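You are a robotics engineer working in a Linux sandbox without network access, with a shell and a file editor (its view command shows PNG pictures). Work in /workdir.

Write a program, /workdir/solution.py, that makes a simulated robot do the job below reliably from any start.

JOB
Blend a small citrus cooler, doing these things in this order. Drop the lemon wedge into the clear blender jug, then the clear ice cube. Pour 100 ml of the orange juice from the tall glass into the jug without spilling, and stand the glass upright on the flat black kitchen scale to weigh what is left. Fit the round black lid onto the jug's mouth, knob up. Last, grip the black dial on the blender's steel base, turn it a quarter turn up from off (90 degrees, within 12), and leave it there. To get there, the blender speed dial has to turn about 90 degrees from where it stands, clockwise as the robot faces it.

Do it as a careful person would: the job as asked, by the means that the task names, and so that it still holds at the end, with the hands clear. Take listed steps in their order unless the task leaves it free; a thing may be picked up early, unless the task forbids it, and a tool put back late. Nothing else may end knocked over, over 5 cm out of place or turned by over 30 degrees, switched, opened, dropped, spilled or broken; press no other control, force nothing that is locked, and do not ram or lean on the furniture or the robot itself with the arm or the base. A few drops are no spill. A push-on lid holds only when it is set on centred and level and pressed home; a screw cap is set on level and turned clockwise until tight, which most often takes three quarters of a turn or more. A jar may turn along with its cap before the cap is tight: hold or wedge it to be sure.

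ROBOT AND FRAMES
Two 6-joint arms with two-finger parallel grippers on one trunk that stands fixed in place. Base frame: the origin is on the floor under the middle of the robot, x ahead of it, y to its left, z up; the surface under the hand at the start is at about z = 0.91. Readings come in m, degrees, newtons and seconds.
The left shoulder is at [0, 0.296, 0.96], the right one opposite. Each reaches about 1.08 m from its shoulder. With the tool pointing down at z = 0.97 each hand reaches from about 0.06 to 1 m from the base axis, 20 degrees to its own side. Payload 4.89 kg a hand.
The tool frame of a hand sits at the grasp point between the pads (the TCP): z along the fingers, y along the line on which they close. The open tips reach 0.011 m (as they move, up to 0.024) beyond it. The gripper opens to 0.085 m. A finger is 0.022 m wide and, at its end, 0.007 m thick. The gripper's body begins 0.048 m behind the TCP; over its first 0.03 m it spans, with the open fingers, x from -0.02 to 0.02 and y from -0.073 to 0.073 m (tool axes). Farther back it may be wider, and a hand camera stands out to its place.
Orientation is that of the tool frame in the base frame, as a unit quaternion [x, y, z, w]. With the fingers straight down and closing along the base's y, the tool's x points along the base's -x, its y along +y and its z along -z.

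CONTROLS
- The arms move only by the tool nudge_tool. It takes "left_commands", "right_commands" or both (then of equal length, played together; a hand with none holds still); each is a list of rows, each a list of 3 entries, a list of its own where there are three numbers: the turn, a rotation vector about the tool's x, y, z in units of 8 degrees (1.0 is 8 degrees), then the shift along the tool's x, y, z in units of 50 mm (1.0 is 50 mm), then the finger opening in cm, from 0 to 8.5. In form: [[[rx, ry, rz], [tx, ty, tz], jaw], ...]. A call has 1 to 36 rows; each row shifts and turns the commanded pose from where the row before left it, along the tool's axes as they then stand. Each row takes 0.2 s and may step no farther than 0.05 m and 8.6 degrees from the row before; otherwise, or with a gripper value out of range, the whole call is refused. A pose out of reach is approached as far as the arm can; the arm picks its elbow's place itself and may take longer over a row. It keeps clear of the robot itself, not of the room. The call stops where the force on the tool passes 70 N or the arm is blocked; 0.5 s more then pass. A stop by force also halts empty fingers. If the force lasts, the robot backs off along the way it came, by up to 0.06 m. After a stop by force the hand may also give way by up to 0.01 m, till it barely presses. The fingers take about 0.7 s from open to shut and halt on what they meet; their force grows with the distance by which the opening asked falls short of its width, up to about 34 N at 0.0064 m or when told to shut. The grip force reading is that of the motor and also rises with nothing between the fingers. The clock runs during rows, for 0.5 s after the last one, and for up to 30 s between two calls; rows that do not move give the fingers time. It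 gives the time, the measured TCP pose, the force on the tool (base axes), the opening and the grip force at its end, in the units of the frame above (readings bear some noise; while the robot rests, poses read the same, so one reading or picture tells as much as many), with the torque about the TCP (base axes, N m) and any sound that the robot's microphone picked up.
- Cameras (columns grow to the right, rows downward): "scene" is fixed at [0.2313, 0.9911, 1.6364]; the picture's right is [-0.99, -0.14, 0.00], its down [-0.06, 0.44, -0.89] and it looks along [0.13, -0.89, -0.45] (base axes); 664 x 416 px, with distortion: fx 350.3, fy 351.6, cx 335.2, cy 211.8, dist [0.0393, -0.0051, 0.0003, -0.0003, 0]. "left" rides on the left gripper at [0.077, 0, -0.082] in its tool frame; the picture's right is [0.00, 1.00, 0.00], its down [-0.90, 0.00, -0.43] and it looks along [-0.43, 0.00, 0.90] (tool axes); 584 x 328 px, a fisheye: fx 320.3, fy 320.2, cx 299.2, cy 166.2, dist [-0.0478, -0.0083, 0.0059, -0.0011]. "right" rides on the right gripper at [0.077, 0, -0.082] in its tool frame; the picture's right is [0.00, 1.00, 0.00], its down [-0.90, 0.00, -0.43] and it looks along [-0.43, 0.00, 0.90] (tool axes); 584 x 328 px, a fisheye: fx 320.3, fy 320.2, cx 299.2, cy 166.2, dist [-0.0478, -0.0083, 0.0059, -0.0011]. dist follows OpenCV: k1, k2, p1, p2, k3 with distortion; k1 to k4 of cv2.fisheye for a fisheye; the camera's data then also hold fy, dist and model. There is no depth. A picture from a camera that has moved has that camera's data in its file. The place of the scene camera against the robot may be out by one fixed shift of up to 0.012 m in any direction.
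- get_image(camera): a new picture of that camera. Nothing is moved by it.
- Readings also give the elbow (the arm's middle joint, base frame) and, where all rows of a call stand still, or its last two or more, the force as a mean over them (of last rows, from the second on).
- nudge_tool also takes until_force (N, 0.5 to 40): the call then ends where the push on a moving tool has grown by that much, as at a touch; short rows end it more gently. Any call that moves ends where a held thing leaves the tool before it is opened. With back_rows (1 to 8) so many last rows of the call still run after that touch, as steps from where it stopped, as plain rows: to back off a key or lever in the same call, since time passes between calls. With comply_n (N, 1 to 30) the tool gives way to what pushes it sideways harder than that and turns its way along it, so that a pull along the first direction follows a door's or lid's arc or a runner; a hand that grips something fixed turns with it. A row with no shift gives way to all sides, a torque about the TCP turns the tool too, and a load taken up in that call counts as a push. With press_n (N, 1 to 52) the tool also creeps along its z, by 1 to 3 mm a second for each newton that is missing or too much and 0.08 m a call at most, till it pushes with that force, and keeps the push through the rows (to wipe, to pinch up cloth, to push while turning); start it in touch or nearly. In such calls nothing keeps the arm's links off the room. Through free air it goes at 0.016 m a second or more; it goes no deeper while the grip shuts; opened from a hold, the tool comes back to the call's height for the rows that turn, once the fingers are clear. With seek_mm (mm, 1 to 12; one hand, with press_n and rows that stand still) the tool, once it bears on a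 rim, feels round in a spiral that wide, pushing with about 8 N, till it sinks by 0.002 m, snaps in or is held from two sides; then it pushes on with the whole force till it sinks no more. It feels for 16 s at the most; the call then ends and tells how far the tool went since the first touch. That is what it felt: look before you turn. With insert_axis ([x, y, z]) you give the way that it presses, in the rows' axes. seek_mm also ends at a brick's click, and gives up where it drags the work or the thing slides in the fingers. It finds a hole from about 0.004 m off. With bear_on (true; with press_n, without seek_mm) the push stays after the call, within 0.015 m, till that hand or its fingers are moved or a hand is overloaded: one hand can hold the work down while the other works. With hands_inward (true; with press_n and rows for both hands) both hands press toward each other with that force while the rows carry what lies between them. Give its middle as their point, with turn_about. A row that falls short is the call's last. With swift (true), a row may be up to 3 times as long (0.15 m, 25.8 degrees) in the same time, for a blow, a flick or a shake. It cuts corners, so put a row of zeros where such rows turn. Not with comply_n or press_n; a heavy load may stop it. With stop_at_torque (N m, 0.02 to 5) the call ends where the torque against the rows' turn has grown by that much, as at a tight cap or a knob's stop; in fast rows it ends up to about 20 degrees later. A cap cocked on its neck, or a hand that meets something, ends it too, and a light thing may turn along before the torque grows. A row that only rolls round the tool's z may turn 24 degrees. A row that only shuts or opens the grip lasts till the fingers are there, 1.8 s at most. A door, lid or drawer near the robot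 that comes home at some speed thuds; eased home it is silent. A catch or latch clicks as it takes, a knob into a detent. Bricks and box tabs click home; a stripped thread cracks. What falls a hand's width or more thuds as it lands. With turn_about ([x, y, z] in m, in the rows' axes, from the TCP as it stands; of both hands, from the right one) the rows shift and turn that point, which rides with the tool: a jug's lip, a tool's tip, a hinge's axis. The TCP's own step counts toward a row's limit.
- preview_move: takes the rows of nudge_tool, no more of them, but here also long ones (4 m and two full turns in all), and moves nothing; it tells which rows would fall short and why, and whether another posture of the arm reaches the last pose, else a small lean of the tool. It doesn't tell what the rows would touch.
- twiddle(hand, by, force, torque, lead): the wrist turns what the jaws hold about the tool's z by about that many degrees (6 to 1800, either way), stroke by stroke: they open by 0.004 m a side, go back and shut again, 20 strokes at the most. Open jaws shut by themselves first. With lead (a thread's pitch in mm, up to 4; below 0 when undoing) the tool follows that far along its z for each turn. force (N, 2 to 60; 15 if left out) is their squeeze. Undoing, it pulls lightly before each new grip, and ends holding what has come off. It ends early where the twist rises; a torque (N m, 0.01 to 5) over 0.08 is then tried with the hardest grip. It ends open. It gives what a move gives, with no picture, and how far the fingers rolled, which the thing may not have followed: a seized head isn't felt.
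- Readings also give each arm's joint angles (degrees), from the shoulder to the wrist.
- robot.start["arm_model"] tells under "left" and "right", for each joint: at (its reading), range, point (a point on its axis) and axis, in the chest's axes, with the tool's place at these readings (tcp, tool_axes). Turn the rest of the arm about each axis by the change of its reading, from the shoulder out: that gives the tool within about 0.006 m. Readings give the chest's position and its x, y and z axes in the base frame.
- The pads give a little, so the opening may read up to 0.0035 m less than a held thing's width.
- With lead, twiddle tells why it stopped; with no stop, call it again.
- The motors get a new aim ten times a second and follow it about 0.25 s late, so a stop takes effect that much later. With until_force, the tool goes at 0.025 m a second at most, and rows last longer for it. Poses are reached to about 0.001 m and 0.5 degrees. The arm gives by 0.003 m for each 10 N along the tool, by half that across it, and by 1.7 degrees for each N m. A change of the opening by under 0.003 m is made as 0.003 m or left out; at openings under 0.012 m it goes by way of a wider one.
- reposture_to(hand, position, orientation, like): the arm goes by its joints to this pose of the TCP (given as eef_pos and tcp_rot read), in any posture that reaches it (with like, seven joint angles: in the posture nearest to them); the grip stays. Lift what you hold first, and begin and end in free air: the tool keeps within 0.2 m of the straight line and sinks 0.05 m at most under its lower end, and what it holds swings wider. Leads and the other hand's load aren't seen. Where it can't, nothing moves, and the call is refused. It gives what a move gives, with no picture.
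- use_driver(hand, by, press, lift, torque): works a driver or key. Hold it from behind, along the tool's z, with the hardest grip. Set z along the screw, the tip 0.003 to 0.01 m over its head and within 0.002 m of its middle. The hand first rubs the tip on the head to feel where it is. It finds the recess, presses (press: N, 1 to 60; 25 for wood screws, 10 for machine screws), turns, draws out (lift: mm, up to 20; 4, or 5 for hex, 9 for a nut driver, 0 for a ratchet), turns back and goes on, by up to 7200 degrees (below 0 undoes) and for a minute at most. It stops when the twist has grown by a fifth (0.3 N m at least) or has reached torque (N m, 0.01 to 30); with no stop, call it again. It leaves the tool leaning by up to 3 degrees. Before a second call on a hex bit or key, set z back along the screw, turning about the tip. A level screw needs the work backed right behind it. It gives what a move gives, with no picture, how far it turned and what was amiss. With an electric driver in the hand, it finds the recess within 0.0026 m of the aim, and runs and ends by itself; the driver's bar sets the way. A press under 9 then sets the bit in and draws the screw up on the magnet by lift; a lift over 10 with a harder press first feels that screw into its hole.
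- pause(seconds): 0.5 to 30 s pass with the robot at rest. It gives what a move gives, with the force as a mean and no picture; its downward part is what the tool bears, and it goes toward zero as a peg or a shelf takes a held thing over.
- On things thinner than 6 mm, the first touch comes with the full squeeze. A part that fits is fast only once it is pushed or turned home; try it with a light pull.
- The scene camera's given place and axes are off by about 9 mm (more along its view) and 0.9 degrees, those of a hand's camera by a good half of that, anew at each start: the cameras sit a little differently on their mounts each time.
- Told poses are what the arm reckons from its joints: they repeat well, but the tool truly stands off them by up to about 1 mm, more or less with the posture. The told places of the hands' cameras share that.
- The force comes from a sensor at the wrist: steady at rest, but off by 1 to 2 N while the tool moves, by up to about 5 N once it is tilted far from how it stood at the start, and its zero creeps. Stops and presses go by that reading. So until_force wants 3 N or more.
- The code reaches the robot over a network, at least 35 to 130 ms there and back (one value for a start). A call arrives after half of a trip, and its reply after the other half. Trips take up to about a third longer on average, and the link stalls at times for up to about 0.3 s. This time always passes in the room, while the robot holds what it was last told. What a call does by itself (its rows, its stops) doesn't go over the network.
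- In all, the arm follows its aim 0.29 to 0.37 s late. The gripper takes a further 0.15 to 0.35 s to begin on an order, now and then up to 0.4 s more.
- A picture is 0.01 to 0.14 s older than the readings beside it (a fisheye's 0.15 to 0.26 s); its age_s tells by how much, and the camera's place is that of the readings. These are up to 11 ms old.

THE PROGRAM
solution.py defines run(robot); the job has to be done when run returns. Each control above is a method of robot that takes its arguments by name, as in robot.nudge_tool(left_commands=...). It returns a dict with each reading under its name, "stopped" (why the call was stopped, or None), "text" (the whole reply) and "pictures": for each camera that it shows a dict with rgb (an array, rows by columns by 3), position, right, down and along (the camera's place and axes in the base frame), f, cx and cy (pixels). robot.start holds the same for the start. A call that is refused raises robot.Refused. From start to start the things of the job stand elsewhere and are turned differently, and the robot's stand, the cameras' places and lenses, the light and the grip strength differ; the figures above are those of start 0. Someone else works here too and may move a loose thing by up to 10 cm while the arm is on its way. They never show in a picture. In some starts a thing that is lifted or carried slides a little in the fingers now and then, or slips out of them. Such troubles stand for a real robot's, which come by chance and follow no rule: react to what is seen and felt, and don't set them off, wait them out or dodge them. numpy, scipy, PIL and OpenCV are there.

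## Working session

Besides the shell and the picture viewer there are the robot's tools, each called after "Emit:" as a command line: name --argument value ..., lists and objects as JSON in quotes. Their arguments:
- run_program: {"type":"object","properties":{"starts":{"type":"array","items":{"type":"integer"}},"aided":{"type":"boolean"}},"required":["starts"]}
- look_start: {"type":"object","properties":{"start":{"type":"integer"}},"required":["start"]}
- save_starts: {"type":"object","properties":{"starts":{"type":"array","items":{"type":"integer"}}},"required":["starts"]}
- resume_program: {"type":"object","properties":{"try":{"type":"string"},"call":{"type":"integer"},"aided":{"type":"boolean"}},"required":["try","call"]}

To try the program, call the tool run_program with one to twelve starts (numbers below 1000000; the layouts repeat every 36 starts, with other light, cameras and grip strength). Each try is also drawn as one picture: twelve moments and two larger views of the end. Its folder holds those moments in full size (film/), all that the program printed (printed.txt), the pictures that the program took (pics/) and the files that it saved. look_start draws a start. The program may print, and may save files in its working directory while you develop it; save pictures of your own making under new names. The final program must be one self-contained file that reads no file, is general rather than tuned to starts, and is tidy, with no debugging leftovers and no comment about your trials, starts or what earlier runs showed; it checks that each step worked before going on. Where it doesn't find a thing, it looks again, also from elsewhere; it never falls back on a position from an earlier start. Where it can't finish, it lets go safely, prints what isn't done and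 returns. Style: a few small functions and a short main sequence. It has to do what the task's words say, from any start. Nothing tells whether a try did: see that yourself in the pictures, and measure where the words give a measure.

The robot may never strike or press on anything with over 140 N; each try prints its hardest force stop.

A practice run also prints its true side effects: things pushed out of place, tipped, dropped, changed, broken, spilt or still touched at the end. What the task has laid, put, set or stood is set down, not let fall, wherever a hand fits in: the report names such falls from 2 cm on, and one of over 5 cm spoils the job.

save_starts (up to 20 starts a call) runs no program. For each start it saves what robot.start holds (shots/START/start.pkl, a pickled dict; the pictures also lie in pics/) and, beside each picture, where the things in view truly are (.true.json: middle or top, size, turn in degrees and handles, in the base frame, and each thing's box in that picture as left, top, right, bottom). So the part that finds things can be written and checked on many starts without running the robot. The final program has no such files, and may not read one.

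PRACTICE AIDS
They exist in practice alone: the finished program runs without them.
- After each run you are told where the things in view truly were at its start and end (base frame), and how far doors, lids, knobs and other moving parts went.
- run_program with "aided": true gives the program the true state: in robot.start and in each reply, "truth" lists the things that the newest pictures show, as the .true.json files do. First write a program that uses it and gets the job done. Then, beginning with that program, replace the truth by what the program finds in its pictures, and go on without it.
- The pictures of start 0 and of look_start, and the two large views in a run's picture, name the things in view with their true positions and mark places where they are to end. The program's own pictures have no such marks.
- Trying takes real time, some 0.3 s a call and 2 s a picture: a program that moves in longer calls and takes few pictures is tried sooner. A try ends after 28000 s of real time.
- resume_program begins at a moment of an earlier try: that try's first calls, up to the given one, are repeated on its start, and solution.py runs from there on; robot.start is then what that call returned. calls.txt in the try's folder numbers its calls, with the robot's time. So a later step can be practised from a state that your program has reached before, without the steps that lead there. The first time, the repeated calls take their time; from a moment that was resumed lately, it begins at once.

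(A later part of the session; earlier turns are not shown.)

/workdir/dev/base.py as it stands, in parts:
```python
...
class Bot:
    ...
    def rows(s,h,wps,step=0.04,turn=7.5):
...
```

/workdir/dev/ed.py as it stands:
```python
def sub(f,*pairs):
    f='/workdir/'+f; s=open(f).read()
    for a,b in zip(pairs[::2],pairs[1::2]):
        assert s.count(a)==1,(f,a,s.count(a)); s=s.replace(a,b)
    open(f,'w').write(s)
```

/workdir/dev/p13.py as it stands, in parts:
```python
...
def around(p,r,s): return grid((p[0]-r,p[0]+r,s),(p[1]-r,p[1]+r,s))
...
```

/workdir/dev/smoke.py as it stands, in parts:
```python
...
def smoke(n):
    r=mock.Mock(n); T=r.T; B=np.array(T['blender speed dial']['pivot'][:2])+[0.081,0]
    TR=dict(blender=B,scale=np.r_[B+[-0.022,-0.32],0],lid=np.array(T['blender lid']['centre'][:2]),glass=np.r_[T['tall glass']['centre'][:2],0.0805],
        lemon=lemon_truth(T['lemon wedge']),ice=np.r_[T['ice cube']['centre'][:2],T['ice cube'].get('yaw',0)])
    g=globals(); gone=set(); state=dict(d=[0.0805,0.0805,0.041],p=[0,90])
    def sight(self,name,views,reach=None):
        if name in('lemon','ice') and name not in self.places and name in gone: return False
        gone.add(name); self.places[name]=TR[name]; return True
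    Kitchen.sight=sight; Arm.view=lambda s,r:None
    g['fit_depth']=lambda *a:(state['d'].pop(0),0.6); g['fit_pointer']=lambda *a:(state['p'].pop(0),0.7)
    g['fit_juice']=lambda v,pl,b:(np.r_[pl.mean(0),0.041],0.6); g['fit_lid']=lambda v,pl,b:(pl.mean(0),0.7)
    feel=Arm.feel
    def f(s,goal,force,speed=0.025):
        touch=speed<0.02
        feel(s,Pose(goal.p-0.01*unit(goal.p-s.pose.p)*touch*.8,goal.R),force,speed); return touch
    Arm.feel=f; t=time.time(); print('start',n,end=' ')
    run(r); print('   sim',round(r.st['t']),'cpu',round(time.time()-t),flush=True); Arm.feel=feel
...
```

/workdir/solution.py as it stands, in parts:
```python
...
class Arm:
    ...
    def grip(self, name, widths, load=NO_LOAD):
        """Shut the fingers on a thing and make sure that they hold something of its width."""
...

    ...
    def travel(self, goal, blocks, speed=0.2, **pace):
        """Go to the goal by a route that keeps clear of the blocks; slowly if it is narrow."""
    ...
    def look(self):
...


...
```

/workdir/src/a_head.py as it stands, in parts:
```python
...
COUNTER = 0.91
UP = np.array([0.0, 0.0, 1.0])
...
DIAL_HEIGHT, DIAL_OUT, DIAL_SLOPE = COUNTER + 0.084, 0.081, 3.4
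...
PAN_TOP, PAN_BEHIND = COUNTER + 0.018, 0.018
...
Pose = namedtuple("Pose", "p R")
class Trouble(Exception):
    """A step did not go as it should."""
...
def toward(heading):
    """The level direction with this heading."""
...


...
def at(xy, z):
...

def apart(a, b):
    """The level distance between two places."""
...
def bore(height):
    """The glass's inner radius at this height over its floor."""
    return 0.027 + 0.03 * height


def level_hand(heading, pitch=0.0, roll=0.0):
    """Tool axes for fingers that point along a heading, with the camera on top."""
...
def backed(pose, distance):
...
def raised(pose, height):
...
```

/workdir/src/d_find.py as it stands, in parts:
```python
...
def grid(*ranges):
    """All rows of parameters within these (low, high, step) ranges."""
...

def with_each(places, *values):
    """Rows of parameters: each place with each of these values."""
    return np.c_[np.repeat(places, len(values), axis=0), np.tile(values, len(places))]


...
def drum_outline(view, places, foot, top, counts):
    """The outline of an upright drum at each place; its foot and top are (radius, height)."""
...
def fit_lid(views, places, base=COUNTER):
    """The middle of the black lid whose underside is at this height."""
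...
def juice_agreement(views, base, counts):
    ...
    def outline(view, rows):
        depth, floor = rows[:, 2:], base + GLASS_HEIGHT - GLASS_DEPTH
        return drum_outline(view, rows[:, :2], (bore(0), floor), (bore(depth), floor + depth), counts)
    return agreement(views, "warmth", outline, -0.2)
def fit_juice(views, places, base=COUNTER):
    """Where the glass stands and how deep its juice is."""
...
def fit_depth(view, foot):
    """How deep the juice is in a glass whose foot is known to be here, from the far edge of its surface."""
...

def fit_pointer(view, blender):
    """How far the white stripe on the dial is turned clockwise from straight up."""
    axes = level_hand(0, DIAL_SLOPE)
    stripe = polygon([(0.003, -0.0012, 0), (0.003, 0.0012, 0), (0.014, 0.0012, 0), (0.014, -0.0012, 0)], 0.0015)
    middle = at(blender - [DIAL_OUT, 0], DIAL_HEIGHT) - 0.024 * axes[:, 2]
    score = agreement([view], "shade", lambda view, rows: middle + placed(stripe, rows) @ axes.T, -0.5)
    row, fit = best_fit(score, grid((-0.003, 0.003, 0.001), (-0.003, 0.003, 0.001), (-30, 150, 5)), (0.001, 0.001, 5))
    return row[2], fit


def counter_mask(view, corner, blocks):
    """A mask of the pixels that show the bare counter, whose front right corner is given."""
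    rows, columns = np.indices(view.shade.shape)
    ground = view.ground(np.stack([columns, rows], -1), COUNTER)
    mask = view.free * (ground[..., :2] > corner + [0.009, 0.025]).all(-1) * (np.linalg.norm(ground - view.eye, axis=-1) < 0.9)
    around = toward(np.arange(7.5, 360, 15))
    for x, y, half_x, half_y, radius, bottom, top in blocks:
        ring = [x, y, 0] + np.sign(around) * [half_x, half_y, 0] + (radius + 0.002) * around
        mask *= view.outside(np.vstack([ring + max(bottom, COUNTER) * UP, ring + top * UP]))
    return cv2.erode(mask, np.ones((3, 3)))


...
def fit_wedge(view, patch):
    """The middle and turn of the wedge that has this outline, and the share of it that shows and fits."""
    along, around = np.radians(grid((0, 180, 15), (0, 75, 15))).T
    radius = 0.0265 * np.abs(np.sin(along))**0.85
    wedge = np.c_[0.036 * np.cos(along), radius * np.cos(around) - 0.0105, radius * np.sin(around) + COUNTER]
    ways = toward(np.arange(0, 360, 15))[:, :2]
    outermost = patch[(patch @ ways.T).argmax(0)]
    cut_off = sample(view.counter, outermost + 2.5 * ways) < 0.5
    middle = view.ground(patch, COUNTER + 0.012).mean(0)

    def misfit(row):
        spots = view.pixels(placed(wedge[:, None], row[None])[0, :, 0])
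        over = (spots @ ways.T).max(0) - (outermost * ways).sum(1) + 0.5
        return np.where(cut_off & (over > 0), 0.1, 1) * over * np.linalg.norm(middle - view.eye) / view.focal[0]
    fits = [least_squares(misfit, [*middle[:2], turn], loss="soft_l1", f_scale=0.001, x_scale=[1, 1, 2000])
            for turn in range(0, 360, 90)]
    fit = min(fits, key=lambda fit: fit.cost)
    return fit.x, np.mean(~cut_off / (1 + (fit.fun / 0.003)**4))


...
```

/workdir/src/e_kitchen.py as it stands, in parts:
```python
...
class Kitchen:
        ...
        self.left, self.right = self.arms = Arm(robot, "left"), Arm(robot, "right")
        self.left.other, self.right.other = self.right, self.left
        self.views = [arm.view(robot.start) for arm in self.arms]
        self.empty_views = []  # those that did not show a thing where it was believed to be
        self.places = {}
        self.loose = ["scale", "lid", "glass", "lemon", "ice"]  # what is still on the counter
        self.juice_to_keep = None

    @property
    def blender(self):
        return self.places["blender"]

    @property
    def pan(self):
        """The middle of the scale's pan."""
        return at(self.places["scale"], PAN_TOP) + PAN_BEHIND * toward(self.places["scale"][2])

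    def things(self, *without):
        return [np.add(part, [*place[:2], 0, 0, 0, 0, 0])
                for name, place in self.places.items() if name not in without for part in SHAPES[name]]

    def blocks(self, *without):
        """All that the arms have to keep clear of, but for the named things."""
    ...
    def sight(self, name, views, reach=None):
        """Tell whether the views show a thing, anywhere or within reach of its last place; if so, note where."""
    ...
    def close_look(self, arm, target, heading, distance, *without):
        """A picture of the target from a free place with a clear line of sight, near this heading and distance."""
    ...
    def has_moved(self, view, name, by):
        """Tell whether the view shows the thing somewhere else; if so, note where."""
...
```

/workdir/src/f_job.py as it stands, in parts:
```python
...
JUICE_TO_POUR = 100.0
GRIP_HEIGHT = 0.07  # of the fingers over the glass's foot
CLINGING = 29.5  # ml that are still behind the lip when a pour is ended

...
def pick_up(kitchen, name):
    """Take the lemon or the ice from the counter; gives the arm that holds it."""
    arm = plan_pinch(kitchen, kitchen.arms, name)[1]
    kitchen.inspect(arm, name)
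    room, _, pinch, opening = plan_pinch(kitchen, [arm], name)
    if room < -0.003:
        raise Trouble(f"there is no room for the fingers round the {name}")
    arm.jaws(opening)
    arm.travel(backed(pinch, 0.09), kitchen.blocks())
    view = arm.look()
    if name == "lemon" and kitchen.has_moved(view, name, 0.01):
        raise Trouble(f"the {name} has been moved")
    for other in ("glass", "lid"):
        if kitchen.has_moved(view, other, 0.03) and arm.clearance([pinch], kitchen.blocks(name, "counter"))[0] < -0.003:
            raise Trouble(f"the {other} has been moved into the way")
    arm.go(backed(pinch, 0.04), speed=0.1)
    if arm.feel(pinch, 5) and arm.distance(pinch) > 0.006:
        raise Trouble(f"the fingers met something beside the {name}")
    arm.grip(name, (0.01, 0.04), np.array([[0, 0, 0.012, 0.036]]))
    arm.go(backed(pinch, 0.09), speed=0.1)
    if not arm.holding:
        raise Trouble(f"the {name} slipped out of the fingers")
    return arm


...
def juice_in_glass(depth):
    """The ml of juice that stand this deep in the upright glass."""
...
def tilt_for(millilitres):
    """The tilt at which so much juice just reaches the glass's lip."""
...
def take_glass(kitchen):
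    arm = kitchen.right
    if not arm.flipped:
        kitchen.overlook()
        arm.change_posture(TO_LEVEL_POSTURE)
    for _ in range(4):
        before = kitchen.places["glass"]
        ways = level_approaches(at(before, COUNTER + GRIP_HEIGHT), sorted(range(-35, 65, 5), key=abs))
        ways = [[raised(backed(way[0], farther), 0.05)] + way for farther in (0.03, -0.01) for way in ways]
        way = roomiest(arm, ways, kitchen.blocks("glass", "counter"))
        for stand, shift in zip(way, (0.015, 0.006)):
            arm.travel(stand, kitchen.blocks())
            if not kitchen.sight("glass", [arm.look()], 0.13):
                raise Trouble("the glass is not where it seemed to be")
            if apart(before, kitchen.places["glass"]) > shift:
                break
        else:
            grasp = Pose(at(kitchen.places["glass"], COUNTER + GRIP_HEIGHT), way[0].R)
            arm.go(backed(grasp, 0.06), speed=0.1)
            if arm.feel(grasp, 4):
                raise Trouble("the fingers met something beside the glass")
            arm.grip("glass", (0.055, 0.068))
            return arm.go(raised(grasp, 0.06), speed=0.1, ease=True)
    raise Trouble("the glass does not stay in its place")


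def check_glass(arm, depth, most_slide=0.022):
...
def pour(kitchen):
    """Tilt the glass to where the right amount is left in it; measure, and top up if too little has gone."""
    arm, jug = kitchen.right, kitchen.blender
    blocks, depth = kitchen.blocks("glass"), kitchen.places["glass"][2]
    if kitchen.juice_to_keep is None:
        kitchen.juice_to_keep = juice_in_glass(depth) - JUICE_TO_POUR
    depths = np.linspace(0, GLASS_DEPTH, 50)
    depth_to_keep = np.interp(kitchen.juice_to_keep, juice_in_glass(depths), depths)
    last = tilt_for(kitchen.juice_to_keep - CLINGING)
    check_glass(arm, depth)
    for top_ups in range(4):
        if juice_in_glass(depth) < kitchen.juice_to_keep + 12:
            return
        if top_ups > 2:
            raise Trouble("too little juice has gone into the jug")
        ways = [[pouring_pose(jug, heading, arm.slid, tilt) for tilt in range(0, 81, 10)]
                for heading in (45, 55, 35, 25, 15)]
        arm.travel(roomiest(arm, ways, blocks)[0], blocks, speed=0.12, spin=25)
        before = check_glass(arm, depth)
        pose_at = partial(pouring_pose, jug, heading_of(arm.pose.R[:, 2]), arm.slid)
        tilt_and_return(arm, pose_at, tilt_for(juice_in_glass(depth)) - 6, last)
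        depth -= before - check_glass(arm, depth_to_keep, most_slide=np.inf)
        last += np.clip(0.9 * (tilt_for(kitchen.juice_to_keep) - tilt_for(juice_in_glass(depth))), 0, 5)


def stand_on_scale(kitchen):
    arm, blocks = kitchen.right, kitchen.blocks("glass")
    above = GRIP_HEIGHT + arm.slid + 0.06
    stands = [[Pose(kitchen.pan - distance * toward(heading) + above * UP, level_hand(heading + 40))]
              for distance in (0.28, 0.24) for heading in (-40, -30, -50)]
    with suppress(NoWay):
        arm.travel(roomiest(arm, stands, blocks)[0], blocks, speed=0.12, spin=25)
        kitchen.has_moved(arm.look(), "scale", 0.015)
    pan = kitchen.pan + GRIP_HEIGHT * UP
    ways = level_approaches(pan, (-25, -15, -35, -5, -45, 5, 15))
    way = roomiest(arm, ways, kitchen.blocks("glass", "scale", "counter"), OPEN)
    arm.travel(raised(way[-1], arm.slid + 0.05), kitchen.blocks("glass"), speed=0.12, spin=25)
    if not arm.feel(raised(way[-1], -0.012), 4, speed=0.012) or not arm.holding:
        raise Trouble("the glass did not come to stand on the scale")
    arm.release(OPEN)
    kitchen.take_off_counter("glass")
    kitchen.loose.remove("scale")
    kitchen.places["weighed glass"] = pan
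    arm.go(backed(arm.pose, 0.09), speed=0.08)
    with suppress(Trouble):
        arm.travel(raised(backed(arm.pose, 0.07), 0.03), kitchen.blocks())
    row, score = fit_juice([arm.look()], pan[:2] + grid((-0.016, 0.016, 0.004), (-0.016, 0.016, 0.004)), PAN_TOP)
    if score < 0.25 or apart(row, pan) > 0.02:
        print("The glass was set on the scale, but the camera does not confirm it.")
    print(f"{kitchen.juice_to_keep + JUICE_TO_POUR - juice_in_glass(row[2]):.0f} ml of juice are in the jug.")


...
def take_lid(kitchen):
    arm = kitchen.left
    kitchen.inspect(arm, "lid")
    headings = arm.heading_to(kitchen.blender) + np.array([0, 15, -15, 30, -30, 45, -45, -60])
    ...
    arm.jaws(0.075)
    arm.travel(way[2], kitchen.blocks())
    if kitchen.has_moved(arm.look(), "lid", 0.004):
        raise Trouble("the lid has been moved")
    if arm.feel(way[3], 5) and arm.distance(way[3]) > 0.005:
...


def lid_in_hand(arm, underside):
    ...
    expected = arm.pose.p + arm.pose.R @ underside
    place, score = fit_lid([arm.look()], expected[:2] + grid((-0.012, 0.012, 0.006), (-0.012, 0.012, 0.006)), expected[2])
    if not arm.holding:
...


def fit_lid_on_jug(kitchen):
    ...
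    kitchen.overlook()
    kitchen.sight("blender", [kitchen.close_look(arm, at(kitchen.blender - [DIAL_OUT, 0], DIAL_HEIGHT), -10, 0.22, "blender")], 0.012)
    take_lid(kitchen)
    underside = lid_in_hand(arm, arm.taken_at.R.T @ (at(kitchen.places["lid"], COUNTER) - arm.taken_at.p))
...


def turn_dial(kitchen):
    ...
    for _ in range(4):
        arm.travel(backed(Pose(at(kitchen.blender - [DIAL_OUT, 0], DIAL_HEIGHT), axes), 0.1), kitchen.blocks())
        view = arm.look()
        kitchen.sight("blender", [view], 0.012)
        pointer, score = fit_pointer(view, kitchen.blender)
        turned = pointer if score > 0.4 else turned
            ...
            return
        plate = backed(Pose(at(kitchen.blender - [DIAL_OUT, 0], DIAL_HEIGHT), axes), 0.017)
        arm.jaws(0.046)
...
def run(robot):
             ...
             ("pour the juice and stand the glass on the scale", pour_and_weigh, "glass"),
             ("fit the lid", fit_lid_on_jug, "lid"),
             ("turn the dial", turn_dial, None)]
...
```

```bash
cd /workdir/dev; python3 - <<'E'
from ed import sub
sub('src/a_head.py',"return 0.027 + 0.03 * height","return 0.0276 + 0.03 * height")
sub('src/d_find.py',"""        return drum_outline(view, rows[:, :2], (bore(0), floor), (bore(depth), floor + depth), counts)""",
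"""        return drum_outline(view, rows[:, :2], (bore(0) - 0.0006, floor), (bore(depth) - 0.0006, floor + depth), counts)""")
sub('src/f_job.py',
"CLINGING = 29.5  # ml that are still behind the lip when a pour is ended",
"CLINGING = 38.0  # ml that are still heaped behind the lip when a pour is ended\nLEAST_POUR = 7.0  # ml that a second pour at the same tilt brings",
"has_moved(view, name, 0.01):","has_moved(view, name, 0.015):",
"""            arm.grip("glass", (0.055, 0.068))
            return arm.go""","""            arm.grip("glass", (0.055, 0.068))
            depth, score = fit_depth(arm.look(), grasp.p - GRIP_HEIGHT * UP)
            if score > 0.4:
                kitchen.places["glass"][2] = depth
            return arm.go""",
"kitchen.juice_to_keep + 12:","kitchen.juice_to_keep + LEAST_POUR + 1:",
"""        last += np.clip(0.9 * (tilt_for(kitchen.juice_to_keep) - tilt_for(juice_in_glass(depth))), 0, 5)""",
"""        last += np.clip(tilt_for(kitchen.juice_to_keep + LEAST_POUR) - tilt_for(juice_in_glass(depth)), 0, 5)""",
"level_hand(heading + 40))]","level_hand(heading + 40, 12))]",
"""    with suppress(Trouble):
        arm.travel(raised(backed(arm.pose, 0.07), 0.03), kitchen.blocks())
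    row, score = fit_juice([arm.look()], pan[:2] + grid((-0.016, 0.016, 0.004), (-0.016, 0.016, 0.004)), PAN_TOP)
    if score < 0.25 or apart(row, pan) > 0.02:
        print("The glass was set on the scale, but the camera does not confirm it.")
    print(f"{kitchen.juice_to_keep + JUICE_TO_POUR - juice_in_glass(row[2]):.0f} ml of juice are in the jug.")
""","""    with suppress(NoWay):
        arm.travel(raised(backed(arm.pose, 0.07), 0.03), kitchen.blocks())


def check_scale(kitchen):
    row, score = fit_juice([kitchen.right.look()], around(kitchen.pan, 0.016, 0.004), PAN_TOP)
    if score < 0.25 or apart(row, kitchen.pan) > 0.03:
        raise Trouble("the glass does not show upright on the scale")
    print(f"About {kitchen.juice_to_keep + JUICE_TO_POUR - juice_in_glass(row[2]):.0f} ml have left the glass.")
""",
"""    if kitchen.has_moved(arm.look(), "lid", 0.004):
        raise""","""    place, score = fit_lid([arm.look()], around(kitchen.places["lid"], 0.012, 0.006))
    if score < 0.5 or apart(place, kitchen.places["lid"]) > 0.004:
        raise""",
"""expected[:2] + grid((-0.012, 0.012, 0.006), (-0.012, 0.012, 0.006)), expected[2])""","around(expected, 0.012, 0.006), expected[2])",
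"""             ("fit the lid", fit_lid_on_jug""","""             ("see that the glass stands on the scale", check_scale, None),
             ("fit the lid", fit_lid_on_jug""",
"""    kitchen.sight("blender", [kitchen.close_look(arm, at(kitchen.blender - [DIAL_OUT, 0], DIAL_HEIGHT), -10, 0.22, "blender")], 0.012)
""","""    kitchen.sight("blender", [kitchen.close_look(arm, kitchen.dial, -10, 0.22, "blender")], 0.012)
""",
"backed(Pose(at(kitchen.blender - [DIAL_OUT, 0], DIAL_HEIGHT), axes), 0.1)","backed(Pose(kitchen.dial, axes), 0.1)",
"backed(Pose(at(kitchen.blender - [DIAL_OUT, 0], DIAL_HEIGHT), axes), 0.017)","backed(Pose(kitchen.dial, axes), 0.017)",
"fit_pointer(view, kitchen.blender)","fit_pointer(view, kitchen.dial)")
sub('src/e_kitchen.py',"""    @property
    def pan(self):""","""    @property
    def dial(self):
        \"\"\"The middle of the dial's plate.\"\"\"
        return at(self.blender - [DIAL_OUT, 0], DIAL_HEIGHT)

    @property
    def pan(self):""")
sub('src/d_find.py',"def fit_pointer(view, blender):","def fit_pointer(view, dial):",
"middle = at(blender - [DIAL_OUT, 0], DIAL_HEIGHT) - 0.024 * axes[:, 2]","middle = dial - 0.024 * axes[:, 2]",
"""def with_each(""","""def around(place, reach, step):
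    \"\"\"A square grid of places round this one.\"\"\"
    return place[:2] + grid(*[(-reach, reach, step)] * 2)


def with_each(""",
"""    around = toward(np.arange(7.5, 360, 15))
""","""    outward = toward(np.arange(7.5, 360, 15))
""","np.sign(around) * [half_x, half_y, 0] + (radius + 0.002) * around","np.sign(outward) * [half_x, half_y, 0] + (radius + 0.002) * outward",
"""    along, around = np.radians(grid((0, 180, 15), (0, 75, 15))).T""","""    along, across = np.radians(grid((0, 180, 15), (0, 75, 15))).T""",
"radius * np.cos(around) - 0.0105, radius * np.sin(around) + COUNTER","radius * np.cos(across) - 0.0105, radius * np.sin(across) + COUNTER")
sub('dev/smoke.py',"d=[0.0805,0.0805,0.041]","d=[0.0805,0.0805,0.0805,0.044]")
E
(time python3 smoke.py $(seq 0 35)) 2>&1 | tail -130 | paste - - - | cut -c1-200; python3 smoke.py dev 5; cd ..; cat src/*.py dev/h1.py > solution.py; python3 dev/tab2.py | head -40
```

```text
start 0 About 107 ml have left the glass.	Traceback (most recent call last):	  File "/workdir/dev/smoke.py", line 24, in <module>
    if n.isdigit(): smoke(int(n))	                    ~~~~~^^^^^^^^	  File "/workdir/dev/smoke.py", line 22, in smoke
    run(r); print('   sim',round(r.st['t']),'cpu',round(time.time()-t),flush=True); Arm.feel=feel	    ~~~^^^	  File "src", line 1235, in run
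  File "src", line 1216, in persist	  File "src", line 1153, in fit_lid_on_jug	  File "src", line 1130, in take_lid
TypeError: smoke.<locals>.<lambda>() missing 1 required positional argument: 'b'		real	0m5.911s
user	0m5.769s	sys	0m0.328s	
start 5 About 107 ml have left the glass.
0 bl [0.55 0.02] -90.0 lem [-0.178, -0.173] ice [-0.162, -0.023] gl [-0.06, -0.17] lid [-0.124, 0.342] pan [-0.004 -0.32 ] Rz 1.4758 1.4747 []
1 bl [0.6  0.02] -90.0 lem [-0.198, -0.13] ice [-0.165, 0.244] gl [-0.191, -0.211] lid [-0.174, 0.356] pan [-0.004 -0.32 ] Rz 1.4758 1.4756 []
2 bl [0.6  0.07] -90.0 lem [-0.212, -0.268] ice [-0.199, 0.285] gl [-0.14, -0.151] lid [-0.182, 0.069] pan [-0.004 -0.32 ] Rz 1.2296 1.4756 []
3 bl [0.65 0.02] -90.0 lem [-0.147, -0.046] ice [-0.146, 0.052] gl [-0.06, -0.17] lid [-0.141, 0.227] pan [-0.004 -0.32 ] Rz 1.4754 1.4754 []
4 bl [0.65 0.12] -90.0 lem [-0.208, -0.29] ice [-0.137, -0.021] gl [-0.126, -0.148] lid [-0.13, 0.244] pan [-0.004 -0.32 ] Rz 1.2297 1.4755 []
5 bl [0.55 0.02] -90.0 lem [-0.182, -0.106] ice [-0.165, 0.09] gl [-0.06, -0.17] lid [-0.096, 0.229] pan [-0.004 -0.32 ] Rz 1.4752 1.4755 []
6 bl [0.6  0.02] -90.0 lem [-0.158, -0.09] ice [-0.099, 0.269] gl [-0.024, -0.176] lid [-0.12, 0.13] pan [-0.004 -0.32 ] Rz 1.4757 1.4753 []
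7 bl [0.6  0.07] -90.0 lem [-0.215, -0.088] ice [-0.119, -0.095] gl [-0.197, -0.215] lid [-0.1, 0.217] pan [-0.004 -0.32 ] Rz 1.4755 1.4761 []
8 bl [0.55 0.07] -90.0 lem [-0.21, -0.082] ice [-0.013, 0.133] gl [-0.09, -0.178] lid [-0.167, 0.2] pan [-0.004 -0.32 ] Rz 1.2294 1.4756 []
9 bl [0.6  0.02] -90.0 lem [0.021, -0.158] ice [-0.176, 0.187] gl [-0.142, -0.073] lid [-0.129, 0.337] pan [-0.004 -0.32 ] Rz 1.4755 1.4757 []
10 bl [0.65 0.07] -90.0 lem [-0.158, -0.037] ice [-0.225, -0.052] gl [-0.203, -0.215] lid [-0.168, 0.221] pan [-0.004 -0.32 ] Rz 1.4757 1.4759 []
11 bl [0.6  0.12] -90.0 lem [-0.18, -0.161] ice [-0.001, 0.184] gl [-0.016, -0.179] lid [-0.12, 0.13] pan [-0.004 -0.32 ] Rz 1.2299 1.4762 []
12 bl [0.55 0.07] -90.0 lem [-0.204, -0.173] ice [-0.166, -0.013] gl [-0.078, -0.18] lid [-0.117, 0.311] pan [-0.004 -0.32 ] Rz 1.4749 1.476 []
13 bl [0.55 0.12] -90.0 lem [0.054, -0.135] ice [0.001, 0.195] gl [-0.06, -0.17] lid [-0.177, 0.236] pan [-0.004 -0.32 ] Rz 1.4758 1.4763 []
14 bl [0.65 0.07] -90.0 lem [-0.191, -0.217] ice [-0.123, 0.074] gl [-0.068, -0.186] lid [-0.135, 0.298] pan [-0.004 -0.32 ] Rz 1.2297 1.4759 []
15 bl [0.6  0.07] -90.0 lem [-0.202, -0.004] ice [-0.131, -0.091] gl [-0.144, -0.174] lid [-0.054, 0.181] pan [-0.004 -0.32 ] Rz 1.4755 1.4756 []
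16 bl [0.6  0.07] -90.0 lem [-0.18, -0.285] ice [-0.172, 0.012] gl [-0.06, -0.17] lid [-0.173, 0.188] pan [-0.004 -0.32 ] Rz 1.4757 1.4752 []
17 bl [0.55 0.07] -90.0 lem [-0.137, -0.126] ice [-0.21, 0.015] gl [-0.06, -0.17] lid [-0.104, 0.227] pan [-0.004 -0.32 ] Rz 1.4757 1.476 []
18 bl [0.6  0.02] -90.0 lem [-0.139, -0.108] ice [-0.224, 0.08] gl [-0.06, -0.17] lid [-0.142, 0.244] pan [-0.004 -0.32 ] Rz 1.4753 1.2297 ['kettle lid', 'kettle switch', 'kettle', 'enamel mug', 'kettle base']
19 bl [0.6  0.07] -90.0 lem [-0.164, -0.036] ice [0.024, 0.113] gl [-0.031, -0.176] lid [-0.115, 0.257] pan [-0.004 -0.32 ] Rz 1.23 1.4758 []
20 bl [0.6  0.12] -90.0 lem [-0.144, -0.122] ice [-0.161, 0.244] gl [-0.06, -0.17] lid [-0.12, 0.13] pan [-0.004 -0.32 ] Rz 1.2296 1.476 []
21 bl [0.65 0.12] -90.0 lem [-0.201, -0.154] ice [-0.17, -0.067] gl [-0.019, -0.183] lid [-0.112, 0.238] pan [-0.004 -0.32 ] Rz 1.2297 1.4757 []
22 bl [0.6  0.02] -90.0 lem [-0.148, -0.155] ice [-0.204, 0.231] gl [-0.039, -0.17] lid [-0.093, 0.173] pan [-0.004 -0.32 ] Rz 1.4756 1.4756 []
23 bl [0.65 0.07] -90.0 lem [-0.162, -0.078] ice [-0.146, -0.15] gl [-0.042, -0.177] lid [-0.134, 0.203] pan [-0.004 -0.32 ] Rz 1.2298 1.4761 []
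24 bl [0.55 0.02] -90.0 lem [-0.165, -0.271] ice [-0.2, 0.238] gl [-0.06, -0.17] lid [-0.08, 0.224] pan [-0.004 -0.32 ] Rz 1.2292 1.476 ['blender cord', 'blender plug']
25 bl [0.6  0.07] -90.0 lem [-0.217, -0.073] ice [-0.226, 0.048] gl [-0.044, -0.178] lid [-0.096, 0.264] pan [-0.004 -0.32 ] Rz 1.4756 1.476 []
26 bl [0.65 0.12] -90.0 lem [-0.159, -0.113] ice [-0.183, -0.18] gl [-0.058, -0.182] lid [-0.096, 0.216] pan [-0.004 -0.32 ] Rz 1.4752 1.476 []
27 bl [0.6  0.07] -90.0 lem [-0.194, -0.063] ice [-0.114, -0.069] gl [-0.144, -0.155] lid [-0.142, 0.25] pan [-0.004 -0.32 ] Rz 1.2305 1.4757 []
28 bl [0.6  0.07] -90.0 lem [-0.208, -0.279] ice [-0.206, -0.156] gl [-0.06, -0.17] lid [-0.16, 0.352] pan [-0.004 -0.32 ] Rz 1.4754 1.4756 []
29 bl [0.6  0.07] -90.0 lem [-0.193, -0.247] ice [-0.124, -0.015] gl [-0.06, -0.17] lid [-0.15, 0.287] pan [-0.004 -0.32 ] Rz 1.4755 1.4757 []
30 bl [0.6  0.07] -90.0 lem [-0.198, -0.273] ice [-0.219, -0.155] gl [-0.134, -0.07] lid [-0.091, 0.192] pan [-0.004 -0.32 ] Rz 1.4754 1.4755 []
31 bl [0.65 0.07] -90.0 lem [-0.231, -0.358] ice [-0.227, -0.127] gl [-0.151, -0.135] lid [-0.099, 0.316] pan [-0.004 -0.32 ] Rz 1.2288 1.4757 []
32 bl [0.6  0.07] -90.0 lem [-0.181, -0.053] ice [-0.141, 0.271] gl [-0.016, -0.183] lid [-0.023, 0.185] pan [-0.004 -0.32 ] Rz 1.2295 1.4753 []
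33 bl [0.55 0.07] -90.0 lem [-0.175, -0.026] ice [-0.166, -0.139] gl [-0.192, -0.219] lid [-0.157, 0.23] pan [-0.004 -0.32 ] Rz 1.2297 1.4759 []
34 bl [0.55 0.07] -90.0 lem [-0.203, -0.051] ice [-0.13, -0.03] gl [-0.027, -0.184] lid [-0.096, 0.255] pan [-0.004 -0.32 ] Rz 1.4758 1.4757 []
35 bl [0.55 0.02] -90.0 lem [-0.186, -0.041] ice [-0.207, -0.1] gl [-0.031, -0.18] lid [-0.153, 0.287] pan [-0.004 -0.32 ] Rz 1.2294 1.4756 ['blender cord', 'blender plug']Traceback (most recent call last):
  File "/workdir/dev/smoke.py", line 24, in <module>
    if n.isdigit(): smoke(int(n))
                    ~~~~~^^^^^^^^
  File "/workdir/dev/smoke.py", line 22, in smoke
    run(r); print('   sim',round(r.st['t']),'cpu',round(time.time()-t),flush=True); Arm.feel=feel
    ~~~^^^
  File "<string>", line 51, in run
  File "src", line 1235, in run
  File "src", line 1216, in persist
  File "src", line 1153, in fit_lid_on_jug
  File "src", line 1130, in take_lid
  File "<string>", line 39, in w
TypeError: smoke.<locals>.<lambda>() missing 1 required positional argument: 'b'
```

```bash
cd /workdir/dev; sed -i "s/g\['fit_lid'\]=lambda v,pl,b:/g['fit_lid']=lambda v,pl,b=0:/" smoke.py; nproc; (for k in 0 1 2; do python3 smoke.py $(seq $k 3 35) > sm$k.txt 2>&1 & done; wait); cat sm?.txt | tr '\n' ' ' | sed 's/start/\nstart/g; s/About 107 ml have left the glass.//g' | cut -c1-200; python3 smoke.py dev 5; cd ..; cat src/*.py dev/h1.py > solution.py
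```

```text
2

start 0  The job is done.    sim 176 cpu 11 
start 3  The job is done.    sim 177 cpu 11 
start 6  The job is done.    sim 182 cpu 10 
start 9  The job is done.    sim 177 cpu 10 
start 12  The job is done.    sim 176 cpu 10 
start 15  The job is done.    sim 179 cpu 10 
start 18  The job is done.    sim 179 cpu 11 
start 21  The job is done.    sim 185 cpu 12 
start 24  The job is done.    sim 177 cpu 11 
start 27  The job is done.    sim 176 cpu 12 
start 30  The job is done.    sim 181 cpu 12 
start 33  The job is done.    sim 177 cpu 12 
start 1  The job is done.    sim 178 cpu 11 
start 4  The job is done.    sim 178 cpu 11 
start 7  The job is done.    sim 179 cpu 12 
start 10  The job is done.    sim 179 cpu 12 
start 13  The job is done.    sim 177 cpu 24 
start 16  The job is done.    sim 178 cpu 12 
start 19  The job is done.    sim 181 cpu 13 
start 22  The job is done.    sim 178 cpu 13 
start 25  The job is done.    sim 179 cpu 12 
start 28  The job is done.    sim 177 cpu 12 
start 31  The job is done.    sim 181 cpu 8 
start 34  The job is done.    sim 179 cpu 7 
start 2  The job is done.    sim 177 cpu 10 
start 5  The job is done.    sim 179 cpu 11 
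start 8  The job is done.    sim 174 cpu 10 
start 11  The job is done.    sim 181 cpu 10 
start 14  The job is done.    sim 177 cpu 10 
start 17  The job is done.    sim 176 cpu 10 
start 20  The job is done.    sim 179 cpu 12 
start 23  The job is done.    sim 182 cpu 13 
start 26  The job is done.    sim 182 cpu 12 
start 29  The job is done.    sim 176 cpu 12 
start 32  The job is done.    sim 180 cpu 12 
start 35  The job is done.    sim 176 cpu 11 
start 5 About 107 ml have left the glass.
The job is done.
   sim 179 cpu 7
```

Emit:
run_program --starts '[446,447,448,449,450,452,453,454]' --aided true

```text
start 446: the program ran to its end; ended at 273 s after 248 calls; force stops 0; side effects: none; picture: runs/031_start446/film.png
truly, at the start (base frame, m): lemon wedge middle [0.459, -0.147, 0.918]; blender jug middle [0.65, 0.045, 1.163], turned -90.0 degrees; ice cube middle [0.527, 0.144, 0.922], turned 166.0 degrees; tall glass middle [0.582, -0.116, 0.985], turned -84.0 degrees; kitchen scale pan top [0.646, -0.25, 0.928], turned -90.0 degrees; blender lid middle [0.515, 0.368, 0.929], turned 164.0 degrees; blender speed dial middle [0.557, 0.07, 0.995], turned to 0.0 degrees (shut 0.0, open 120.0); kitchen scale tare button middle [0.542, -0.305, 0.929], slid to -0.0 (shut 0.0, open 0.002); kitchen scale middle [0.628, -0.25, 0.919], turned -90.0 degrees
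truly, at the end (base frame, m): lemon wedge middle [0.639, 0.098, 1.102]; blender jug middle [0.65, 0.045, 1.163], turned -90.0 degrees; tall glass middle [0.649, -0.25, 1.003], turned -110.0 degrees; kitchen scale pan top [0.646, -0.25, 0.928], turned -90.0 degrees; blender lid middle [0.649, 0.071, 1.272], turned 171.0 degrees; blender speed dial middle [0.557, 0.07, 0.995], turned to 91.4 degrees (shut 0.0, open 120.0); kitchen scale tare button middle [0.542, -0.305, 0.929], slid to -0.0 (shut 0.0, open 0.002)
truly, parts that move: blender speed dial turns from 0 (shut) to 120 (open) degrees: 0 at the start, 0 to 91.4 on the way, 91.4 at the end; kitchen scale tare button slides from 0 (shut) to 2 (open) mm: -0 at the start, -0 to -0 on the way, -0 at the end; bottle cooler door turns from 0 (shut) to 112 (open) degrees: 0 at the start, 0 to 0 on the way, 0 at the end; kettle switch turns from 0 (shut) to 14 (open) degrees: 0 at the start, 0 to 0 on the way, 0 at the end; top sink unit drawer slides from 0 (shut) to 475 (open) mm: 0 at the start, 0 to 0 on the way, 0 at the end; kettle lid turns from 0 (shut) to 82 (open) degrees: -0 at the start, -0 to -0 on the way, -0 at the end; second sink unit drawer slides from 0 (shut) to 475 (open) mm: 0 at the start, 0 to 0 on the way, 0 at the end
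About 97 ml have left the glass.
Trouble: the lid has been moved.
The job is done.

start 447: the program ran to its end; ended at 248 s after 222 calls; force stops 0; side effects: none; picture: runs/031_start447/film.png
truly, at the start (base frame, m): lemon wedge middle [0.398, 0.066, 0.918]; blender jug middle [0.6, 0.045, 1.163], turned -90.0 degrees; ice cube middle [0.469, -0.021, 0.922], turned 38.0 degrees; tall glass middle [0.456, -0.104, 0.985], turned -140.0 degrees; kitchen scale pan top [0.596, -0.25, 0.928], turned -90.0 degrees; blender lid middle [0.546, 0.251, 0.929], turned 87.0 degrees; blender speed dial middle [0.507, 0.07, 0.995], turned to 0.0 degrees (shut 0.0, open 120.0)
truly, at the end (base frame, m): lemon wedge middle [0.585, 0.096, 1.102]; blender jug middle [0.6, 0.045, 1.163], turned -90.0 degrees; tall glass middle [0.6, -0.251, 1.003], turned -154.0 degrees; kitchen scale pan top [0.596, -0.25, 0.928], turned -90.0 degrees; blender lid middle [0.601, 0.07, 1.272], turned 86.0 degrees; blender speed dial middle [0.507, 0.07, 0.995], turned to 96.5 degrees (shut 0.0, open 120.0); kitchen scale tare button middle [0.492, -0.305, 0.929], slid to -0.0 (shut 0.0, open 0.002); kitchen scale middle [0.578, -0.25, 0.919], turned -90.0 degrees
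truly, parts that move: blender speed dial turns from 0 (shut) to 120 (open) degrees: 0 at the start, 0 to 96.5 on the way, 96.5 at the end; kitchen scale tare button slides from 0 (shut) to 2 (open) mm: -0 at the start, -0 to -0 on the way, -0 at the end; kettle switch turns from 0 (shut) to 14 (open) degrees: 0 at the start, 0 to 0 on the way, 0 at the end; kettle lid turns from 0 (shut) to 82 (open) degrees: -0 at the start, -0 to -0 on the way, -0 at the end; top sink unit drawer slides from 0 (shut) to 475 (open) mm: 0 at the start, 0 to 0 on the way, 0 at the end; second sink unit drawer slides from 0 (shut) to 475 (open) mm: 0 at the start, 0 to 0 on the way, 0 at the end
About 100 ml have left the glass.
The job is done.

start 448: the program ran to its end; ended at 270 s after 253 calls; force stops 0; side effects: none; picture: runs/031_start448/film.png
truly, at the start (base frame, m): lemon wedge middle [0.421, -0.215, 0.918]; blender jug middle [0.6, 0.045, 1.163], turned -90.0 degrees; ice cube middle [0.428, 0.082, 0.922], turned -22.0 degrees; tall glass middle [0.54, -0.1, 0.985], turned -90.0 degrees; kitchen scale pan top [0.596, -0.25, 0.928], turned -90.0 degrees; blender lid middle [0.427, 0.258, 0.929], turned 179.0 degrees; blender speed dial middle [0.507, 0.07, 0.995], turned to 0.0 degrees (shut 0.0, open 120.0)
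truly, at the end (base frame, m): lemon wedge middle [0.586, 0.095, 1.102]; blender jug middle [0.6, 0.045, 1.163], turned -90.0 degrees; ice cube middle [0.609, 0.037, 1.099], turned -73.0 degrees; tall glass middle [0.599, -0.25, 1.003], turned -115.0 degrees; kitchen scale pan top [0.596, -0.25, 0.928], turned -90.0 degrees; blender lid middle [0.602, 0.07, 1.272], turned 178.0 degrees; blender speed dial middle [0.507, 0.07, 0.995], turned to 91.3 degrees (shut 0.0, open 120.0); kitchen scale tare button middle [0.492, -0.305, 0.929], slid to -0.0 (shut 0.0, open 0.002); kitchen scale middle [0.578, -0.25, 0.919], turned -90.0 degrees
truly, parts that move: blender speed dial turns from 0 (shut) to 120 (open) degrees: 0 at the start, 0 to 99.5 on the way, 91.3 at the end; kettle switch turns from 0 (shut) to 14 (open) degrees: 0 at the start, 0 to 0 on the way, 0 at the end; kitchen scale tare button slides from 0 (shut) to 2 (open) mm: -0 at the start, -0 to -0 on the way, -0 at the end; top sink unit drawer slides from 0 (shut) to 475 (open) mm: 0 at the start, 0 to 0 on the way, 0 at the end; blender drive turns from 0 (shut) to 180 (open) degrees: 0 at the start, 0 to 0 on the way, 0 at the end; kettle lid turns from 0 (shut) to 82 (open) degrees: -0 at the start, -0 to -0 on the way, -0 at the end; second sink unit drawer slides from 0 (shut) to 475 (open) mm: 0 at the start, 0 to 0 on the way, 0 at the end
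About 101 ml have left the glass.
The job is done.

start 449: the program ran to its end; ended at 252 s after 218 calls; force stops 0; side effects: none; picture: runs/031_start449/film.png
truly, at the start (base frame, m): lemon wedge middle [0.413, -0.056, 0.918]; blender jug middle [0.55, 0.045, 1.163], turned -90.0 degrees; ice cube middle [0.34, 0.085, 0.922], turned 178.0 degrees; tall glass middle [0.49, -0.1, 0.985], turned -90.0 degrees; kitchen scale pan top [0.546, -0.25, 0.928], turned -90.0 degrees; blender lid middle [0.446, 0.297, 0.929], turned 82.0 degrees; blender speed dial middle [0.457, 0.07, 0.995], turned to 0.0 degrees (shut 0.0, open 120.0); kitchen scale tare button middle [0.442, -0.305, 0.929], slid to -0.0 (shut 0.0, open 0.002); kitchen scale middle [0.528, -0.25, 0.919], turned -90.0 degrees; blender drive middle [0.55, 0.07, 1.056], turned to 0.0 degrees (shut 0.0, open 180.0); blender middle [0.55, 0.07, 0.985], turned -90.0 degrees
truly, at the end (base frame, m): lemon wedge middle [0.567, 0.048, 1.099]; blender jug middle [0.549, 0.045, 1.163], turned -90.0 degrees; ice cube middle [0.517, 0.076, 1.098], turned 170.0 degrees; tall glass middle [0.549, -0.251, 1.003], turned -125.0 degrees; kitchen scale pan top [0.546, -0.25, 0.928], turned -90.0 degrees; blender lid middle [0.547, 0.071, 1.272], turned 82.0 degrees; blender speed dial middle [0.457, 0.07, 0.995], turned to 92.0 degrees (shut 0.0, open 120.0); kitchen scale tare button middle [0.442, -0.305, 0.929], slid to -0.0 (shut 0.0, open 0.002); kitchen scale middle [0.528, -0.25, 0.919], turned -90.0 degrees; blender middle [0.55, 0.07, 0.985], turned -90.0 degrees; kettle lid middle [0.669, 0.485, 1.125], turned to -0.0 degrees (shut 0.0, open 82.0)
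truly, parts that move: blender speed dial turns from 0 (shut) to 120 (open) degrees: 0 at the start, 0 to 92 on the way, 92 at the end; kitchen scale tare button slides from 0 (shut) to 2 (open) mm: -0 at the start, -0 to -0 on the way, -0 at the end; blender drive turns from 0 (shut) to 180 (open) degrees: 0 at the start, 0 to 0 on the way, 0 at the end; kettle lid turns from 0 (shut) to 82 (open) degrees: -0 at the start, -0 to -0 on the way, -0 at the end; kettle switch turns from 0 (shut) to 14 (open) degrees: 0 at the start, 0 to 0 on the way, 0 at the end; top sink unit drawer slides from 0 (shut) to 475 (open) mm: 0 at the start, 0 to 0 on the way, 0 at the end; second sink unit drawer slides from 0 (shut) to 475 (open) mm: 0 at the start, 0 to 0 on the way, 0 at the end
About 102 ml have left the glass.
The job is done.

start 450: the program ran to its end; ended at 270 s after 228 calls; force stops 0; side effects: none; picture: runs/031_start450/film.png
truly, at the start (base frame, m): lemon wedge middle [0.461, -0.088, 0.918]; blender jug middle [0.6, -0.005, 1.163], turned -90.0 degrees; ice cube middle [0.376, 0.1, 0.922], turned -49.0 degrees; tall glass middle [0.54, -0.15, 0.985], turned -90.0 degrees; kitchen scale pan top [0.596, -0.3, 0.928], turned -90.0 degrees; blender lid middle [0.458, 0.264, 0.929], turned 38.0 degrees; blender speed dial middle [0.507, 0.02, 0.995], turned to 0.0 degrees (shut 0.0, open 120.0)
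truly, at the end (base frame, m): lemon wedge middle [0.607, -0.009, 1.101]; blender jug middle [0.6, -0.005, 1.163], turned -90.0 degrees; ice cube middle [0.621, 0.047, 1.099], turned -132.0 degrees; tall glass middle [0.598, -0.301, 1.003], turned -115.0 degrees; kitchen scale pan top [0.596, -0.3, 0.928], turned -90.0 degrees; blender lid middle [0.601, 0.02, 1.272], turned 38.0 degrees; blender speed dial middle [0.507, 0.02, 0.995], turned to 94.9 degrees (shut 0.0, open 120.0); kitchen scale tare button middle [0.492, -0.355, 0.929], slid to -0.0 (shut 0.0, open 0.002); blender middle [0.6, 0.02, 0.985], turned -90.0 degrees; kitchen scale middle [0.578, -0.3, 0.919], turned -90.0 degrees
truly, parts that move: blender speed dial turns from 0 (shut) to 120 (open) degrees: 0 at the start, 0 to 94.9 on the way, 94.9 at the end; blender drive turns from 0 (shut) to 180 (open) degrees: 0 at the start, 0 to 0 on the way, 0 at the end; kettle switch turns from 0 (shut) to 14 (open) degrees: 0 at the start, 0 to 0 on the way, 0 at the end; kitchen scale tare button slides from 0 (shut) to 2 (open) mm: -0 at the start, -0 to -0 on the way, -0 at the end; top sink unit drawer slides from 0 (shut) to 475 (open) mm: 0 at the start, 0 to 0 on the way, 0 at the end; kettle lid turns from 0 (shut) to 82 (open) degrees: -0 at the start, -0 to -0 on the way, -0 at the end; second sink unit drawer slides from 0 (shut) to 475 (open) mm: 0 at the start, 0 to 0 on the way, 0 at the end
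About 95 ml have left the glass.
The job is done.

start 452: the program ran to its end; ended at 504 s after 409 calls; force stops 0; side effects: none; picture: runs/031_start452/film.png
truly, at the start (base frame, m): lemon wedge middle [0.456, -0.002, 0.918]; blender jug middle [0.6, 0.095, 1.163], turned -90.0 degrees; ice cube middle [0.439, 0.364, 0.922], turned 79.0 degrees; tall glass middle [0.54, -0.05, 0.985], turned -90.0 degrees; kitchen scale pan top [0.596, -0.2, 0.928], turned -90.0 degrees; blender lid middle [0.48, 0.25, 0.929], turned -90.0 degrees; blender speed dial middle [0.507, 0.12, 0.995], turned to 0.0 degrees (shut 0.0, open 120.0); kitchen scale tare button middle [0.492, -0.255, 0.929], slid to -0.0 (shut 0.0, open 0.002); kitchen scale middle [0.578, -0.2, 0.919], turned -90.0 degrees
truly, at the end (base frame, m): lemon wedge middle [0.456, -0.002, 0.918]; blender jug middle [0.6, 0.095, 1.163], turned -90.0 degrees; ice cube middle [0.439, 0.364, 0.922], turned 79.0 degrees; tall glass middle [0.54, -0.05, 0.985], turned -90.0 degrees; kitchen scale pan top [0.596, -0.2, 0.928], turned -90.0 degrees; blender lid middle [0.48, 0.25, 0.929], turned -90.0 degrees; blender speed dial middle [0.507, 0.12, 0.995], turned to 0.0 degrees (shut 0.0, open 120.0)
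truly, parts that move: blender speed dial turns from 0 (shut) to 120 (open) degrees: 0 at the start, 0 to 0 on the way, 0 at the end; kitchen scale tare button slides from 0 (shut) to 2 (open) mm: -0 at the start, -0 to -0 on the way, -0 at the end; kettle switch turns from 0 (shut) to 14 (open) degrees: 0 at the start, 0 to 0 on the way, 0 at the end; kettle lid turns from 0 (shut) to 82 (open) degrees: -0 at the start, -0 to -0 on the way, -0 at the end; top sink unit drawer slides from 0 (shut) to 475 (open) mm: 0 at the start, 0 to 0 on the way, 0 at the end; blender drive turns from 0 (shut) to 180 (open) degrees: 0 at the start, 0 to 0 on the way, 0 at the end
Trouble: the ice is not to be seen.
Trouble: the ice is not to be seen.
Trouble: the ice is not to be seen.
Trouble: the ice is not to be seen.
Trouble: the ice is not to be seen.
Not done: find the things; drop the lemon wedge into the jug; drop the ice cube into the jug; pour the juice and stand the glass on the scale; see that the glass stands on the scale; fit the lid; turn the dial.

start 453: the program ran to its end; ended at 267 s after 226 calls; force stops 0; side effects: none; picture: runs/031_start453/film.png
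truly, at the start (base frame, m): lemon wedge middle [0.449, -0.035, 0.918]; blender jug middle [0.65, 0.095, 1.163], turned -90.0 degrees; ice cube middle [0.48, 0.053, 0.922], turned 27.0 degrees; tall glass middle [0.631, -0.063, 0.985], turned -167.0 degrees; kitchen scale pan top [0.646, -0.2, 0.928], turned -90.0 degrees; blender lid middle [0.538, 0.358, 0.929], turned 78.0 degrees; blender speed dial middle [0.557, 0.12, 0.995], turned to 0.0 degrees (shut 0.0, open 120.0)
truly, at the end (base frame, m): lemon wedge middle [0.637, 0.115, 1.099]; blender jug middle [0.65, 0.095, 1.163], turned -90.0 degrees; ice cube middle [0.681, 0.135, 1.099], turned 25.0 degrees; tall glass middle [0.646, -0.201, 1.003], turned 168.0 degrees; kitchen scale pan top [0.646, -0.2, 0.928], turned -90.0 degrees; blender lid middle [0.648, 0.12, 1.272], turned 78.0 degrees; blender speed dial middle [0.557, 0.12, 0.995], turned to 90.7 degrees (shut 0.0, open 120.0); kitchen scale tare button middle [0.542, -0.255, 0.929], slid to -0.0 (shut 0.0, open 0.002); kitchen scale middle [0.628, -0.2, 0.919], turned -90.0 degrees
truly, parts that move: blender speed dial turns from 0 (shut) to 120 (open) degrees: 0 at the start, 0 to 90.7 on the way, 90.7 at the end; kettle switch turns from 0 (shut) to 14 (open) degrees: 0 at the start, 0 to 0 on the way, 0 at the end; kitchen scale tare button slides from 0 (shut) to 2 (open) mm: -0 at the start, -0 to -0 on the way, -0 at the end; bottle cooler door turns from 0 (shut) to 112 (open) degrees: 0 at the start, 0 to 0 on the way, 0 at the end; top sink unit drawer slides from 0 (shut) to 475 (open) mm: 0 at the start, 0 to 0 on the way, 0 at the end; kettle lid turns from 0 (shut) to 82 (open) degrees: -0 at the start, -0 to -0 on the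 way, -0 at the end; second sink unit drawer slides from 0 (shut) to 475 (open) mm: 0 at the start, 0 to 0 on the way, 0 at the end
About 103 ml have left the glass.
The job is done.

start 454: the program ran to its end; ended at 275 s after 246 calls; force stops 0; side effects: none; picture: runs/031_start454/film.png
truly, at the start (base frame, m): lemon wedge middle [0.452, -0.136, 0.918]; blender jug middle [0.6, -0.005, 1.163], turned -90.0 degrees; ice cube middle [0.396, 0.251, 0.922], turned 175.0 degrees; tall glass middle [0.561, -0.15, 0.985], turned -2.0 degrees; kitchen scale pan top [0.596, -0.3, 0.928], turned -90.0 degrees; blender lid middle [0.507, 0.193, 0.929], turned -3.0 degrees; blender speed dial middle [0.507, 0.02, 0.995], turned to 0.0 degrees (shut 0.0, open 120.0)
truly, at the end (base frame, m): lemon wedge middle [0.608, 0.05, 1.103]; blender jug middle [0.6, -0.005, 1.163], turned -90.0 degrees; tall glass middle [0.607, -0.304, 1.003], turned -25.0 degrees; kitchen scale pan top [0.596, -0.3, 0.928], turned -90.0 degrees; blender lid middle [0.598, 0.021, 1.272], turned -8.0 degrees; blender speed dial middle [0.507, 0.02, 0.995], turned to 91.3 degrees (shut 0.0, open 120.0); kitchen scale tare button middle [0.492, -0.355, 0.929], slid to -0.0 (shut 0.0, open 0.002); blender middle [0.6, 0.02, 0.985], turned -90.0 degrees; kitchen scale middle [0.578, -0.3, 0.919], turned -90.0 degrees
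truly, parts that move: blender speed dial turns from 0 (shut) to 120 (open) degrees: 0 at the start, 0 to 91.3 on the way, 91.3 at the end; kitchen scale tare button slides from 0 (shut) to 2 (open) mm: -0 at the start, -0 to -0 on the way, -0 at the end; bottle cooler door turns from 0 (shut) to 112 (open) degrees: 0 at the start, 0 to 0 on the way, 0 at the end; kettle switch turns from 0 (shut) to 14 (open) degrees: 0 at the start, 0 to 0 on the way, 0 at the end; top sink unit drawer slides from 0 (shut) to 475 (open) mm: 0 at the start, 0 to 0 on the way, 0 at the end; kettle lid turns from 0 (shut) to 82 (open) degrees: -0 at the start, -0 to -0 on the way, -0 at the end; second sink unit drawer slides from 0 (shut) to 475 (open) mm: 0 at the start, 0 to 0 on the way, 0 at the end; blender drive turns from 0 (shut) to 180 (open) degrees: 0 at the start, 0 to 0 on the way, 0 at the end
About 101 ml have left the glass.
Trouble: the lid has been moved.
The job is done.
```

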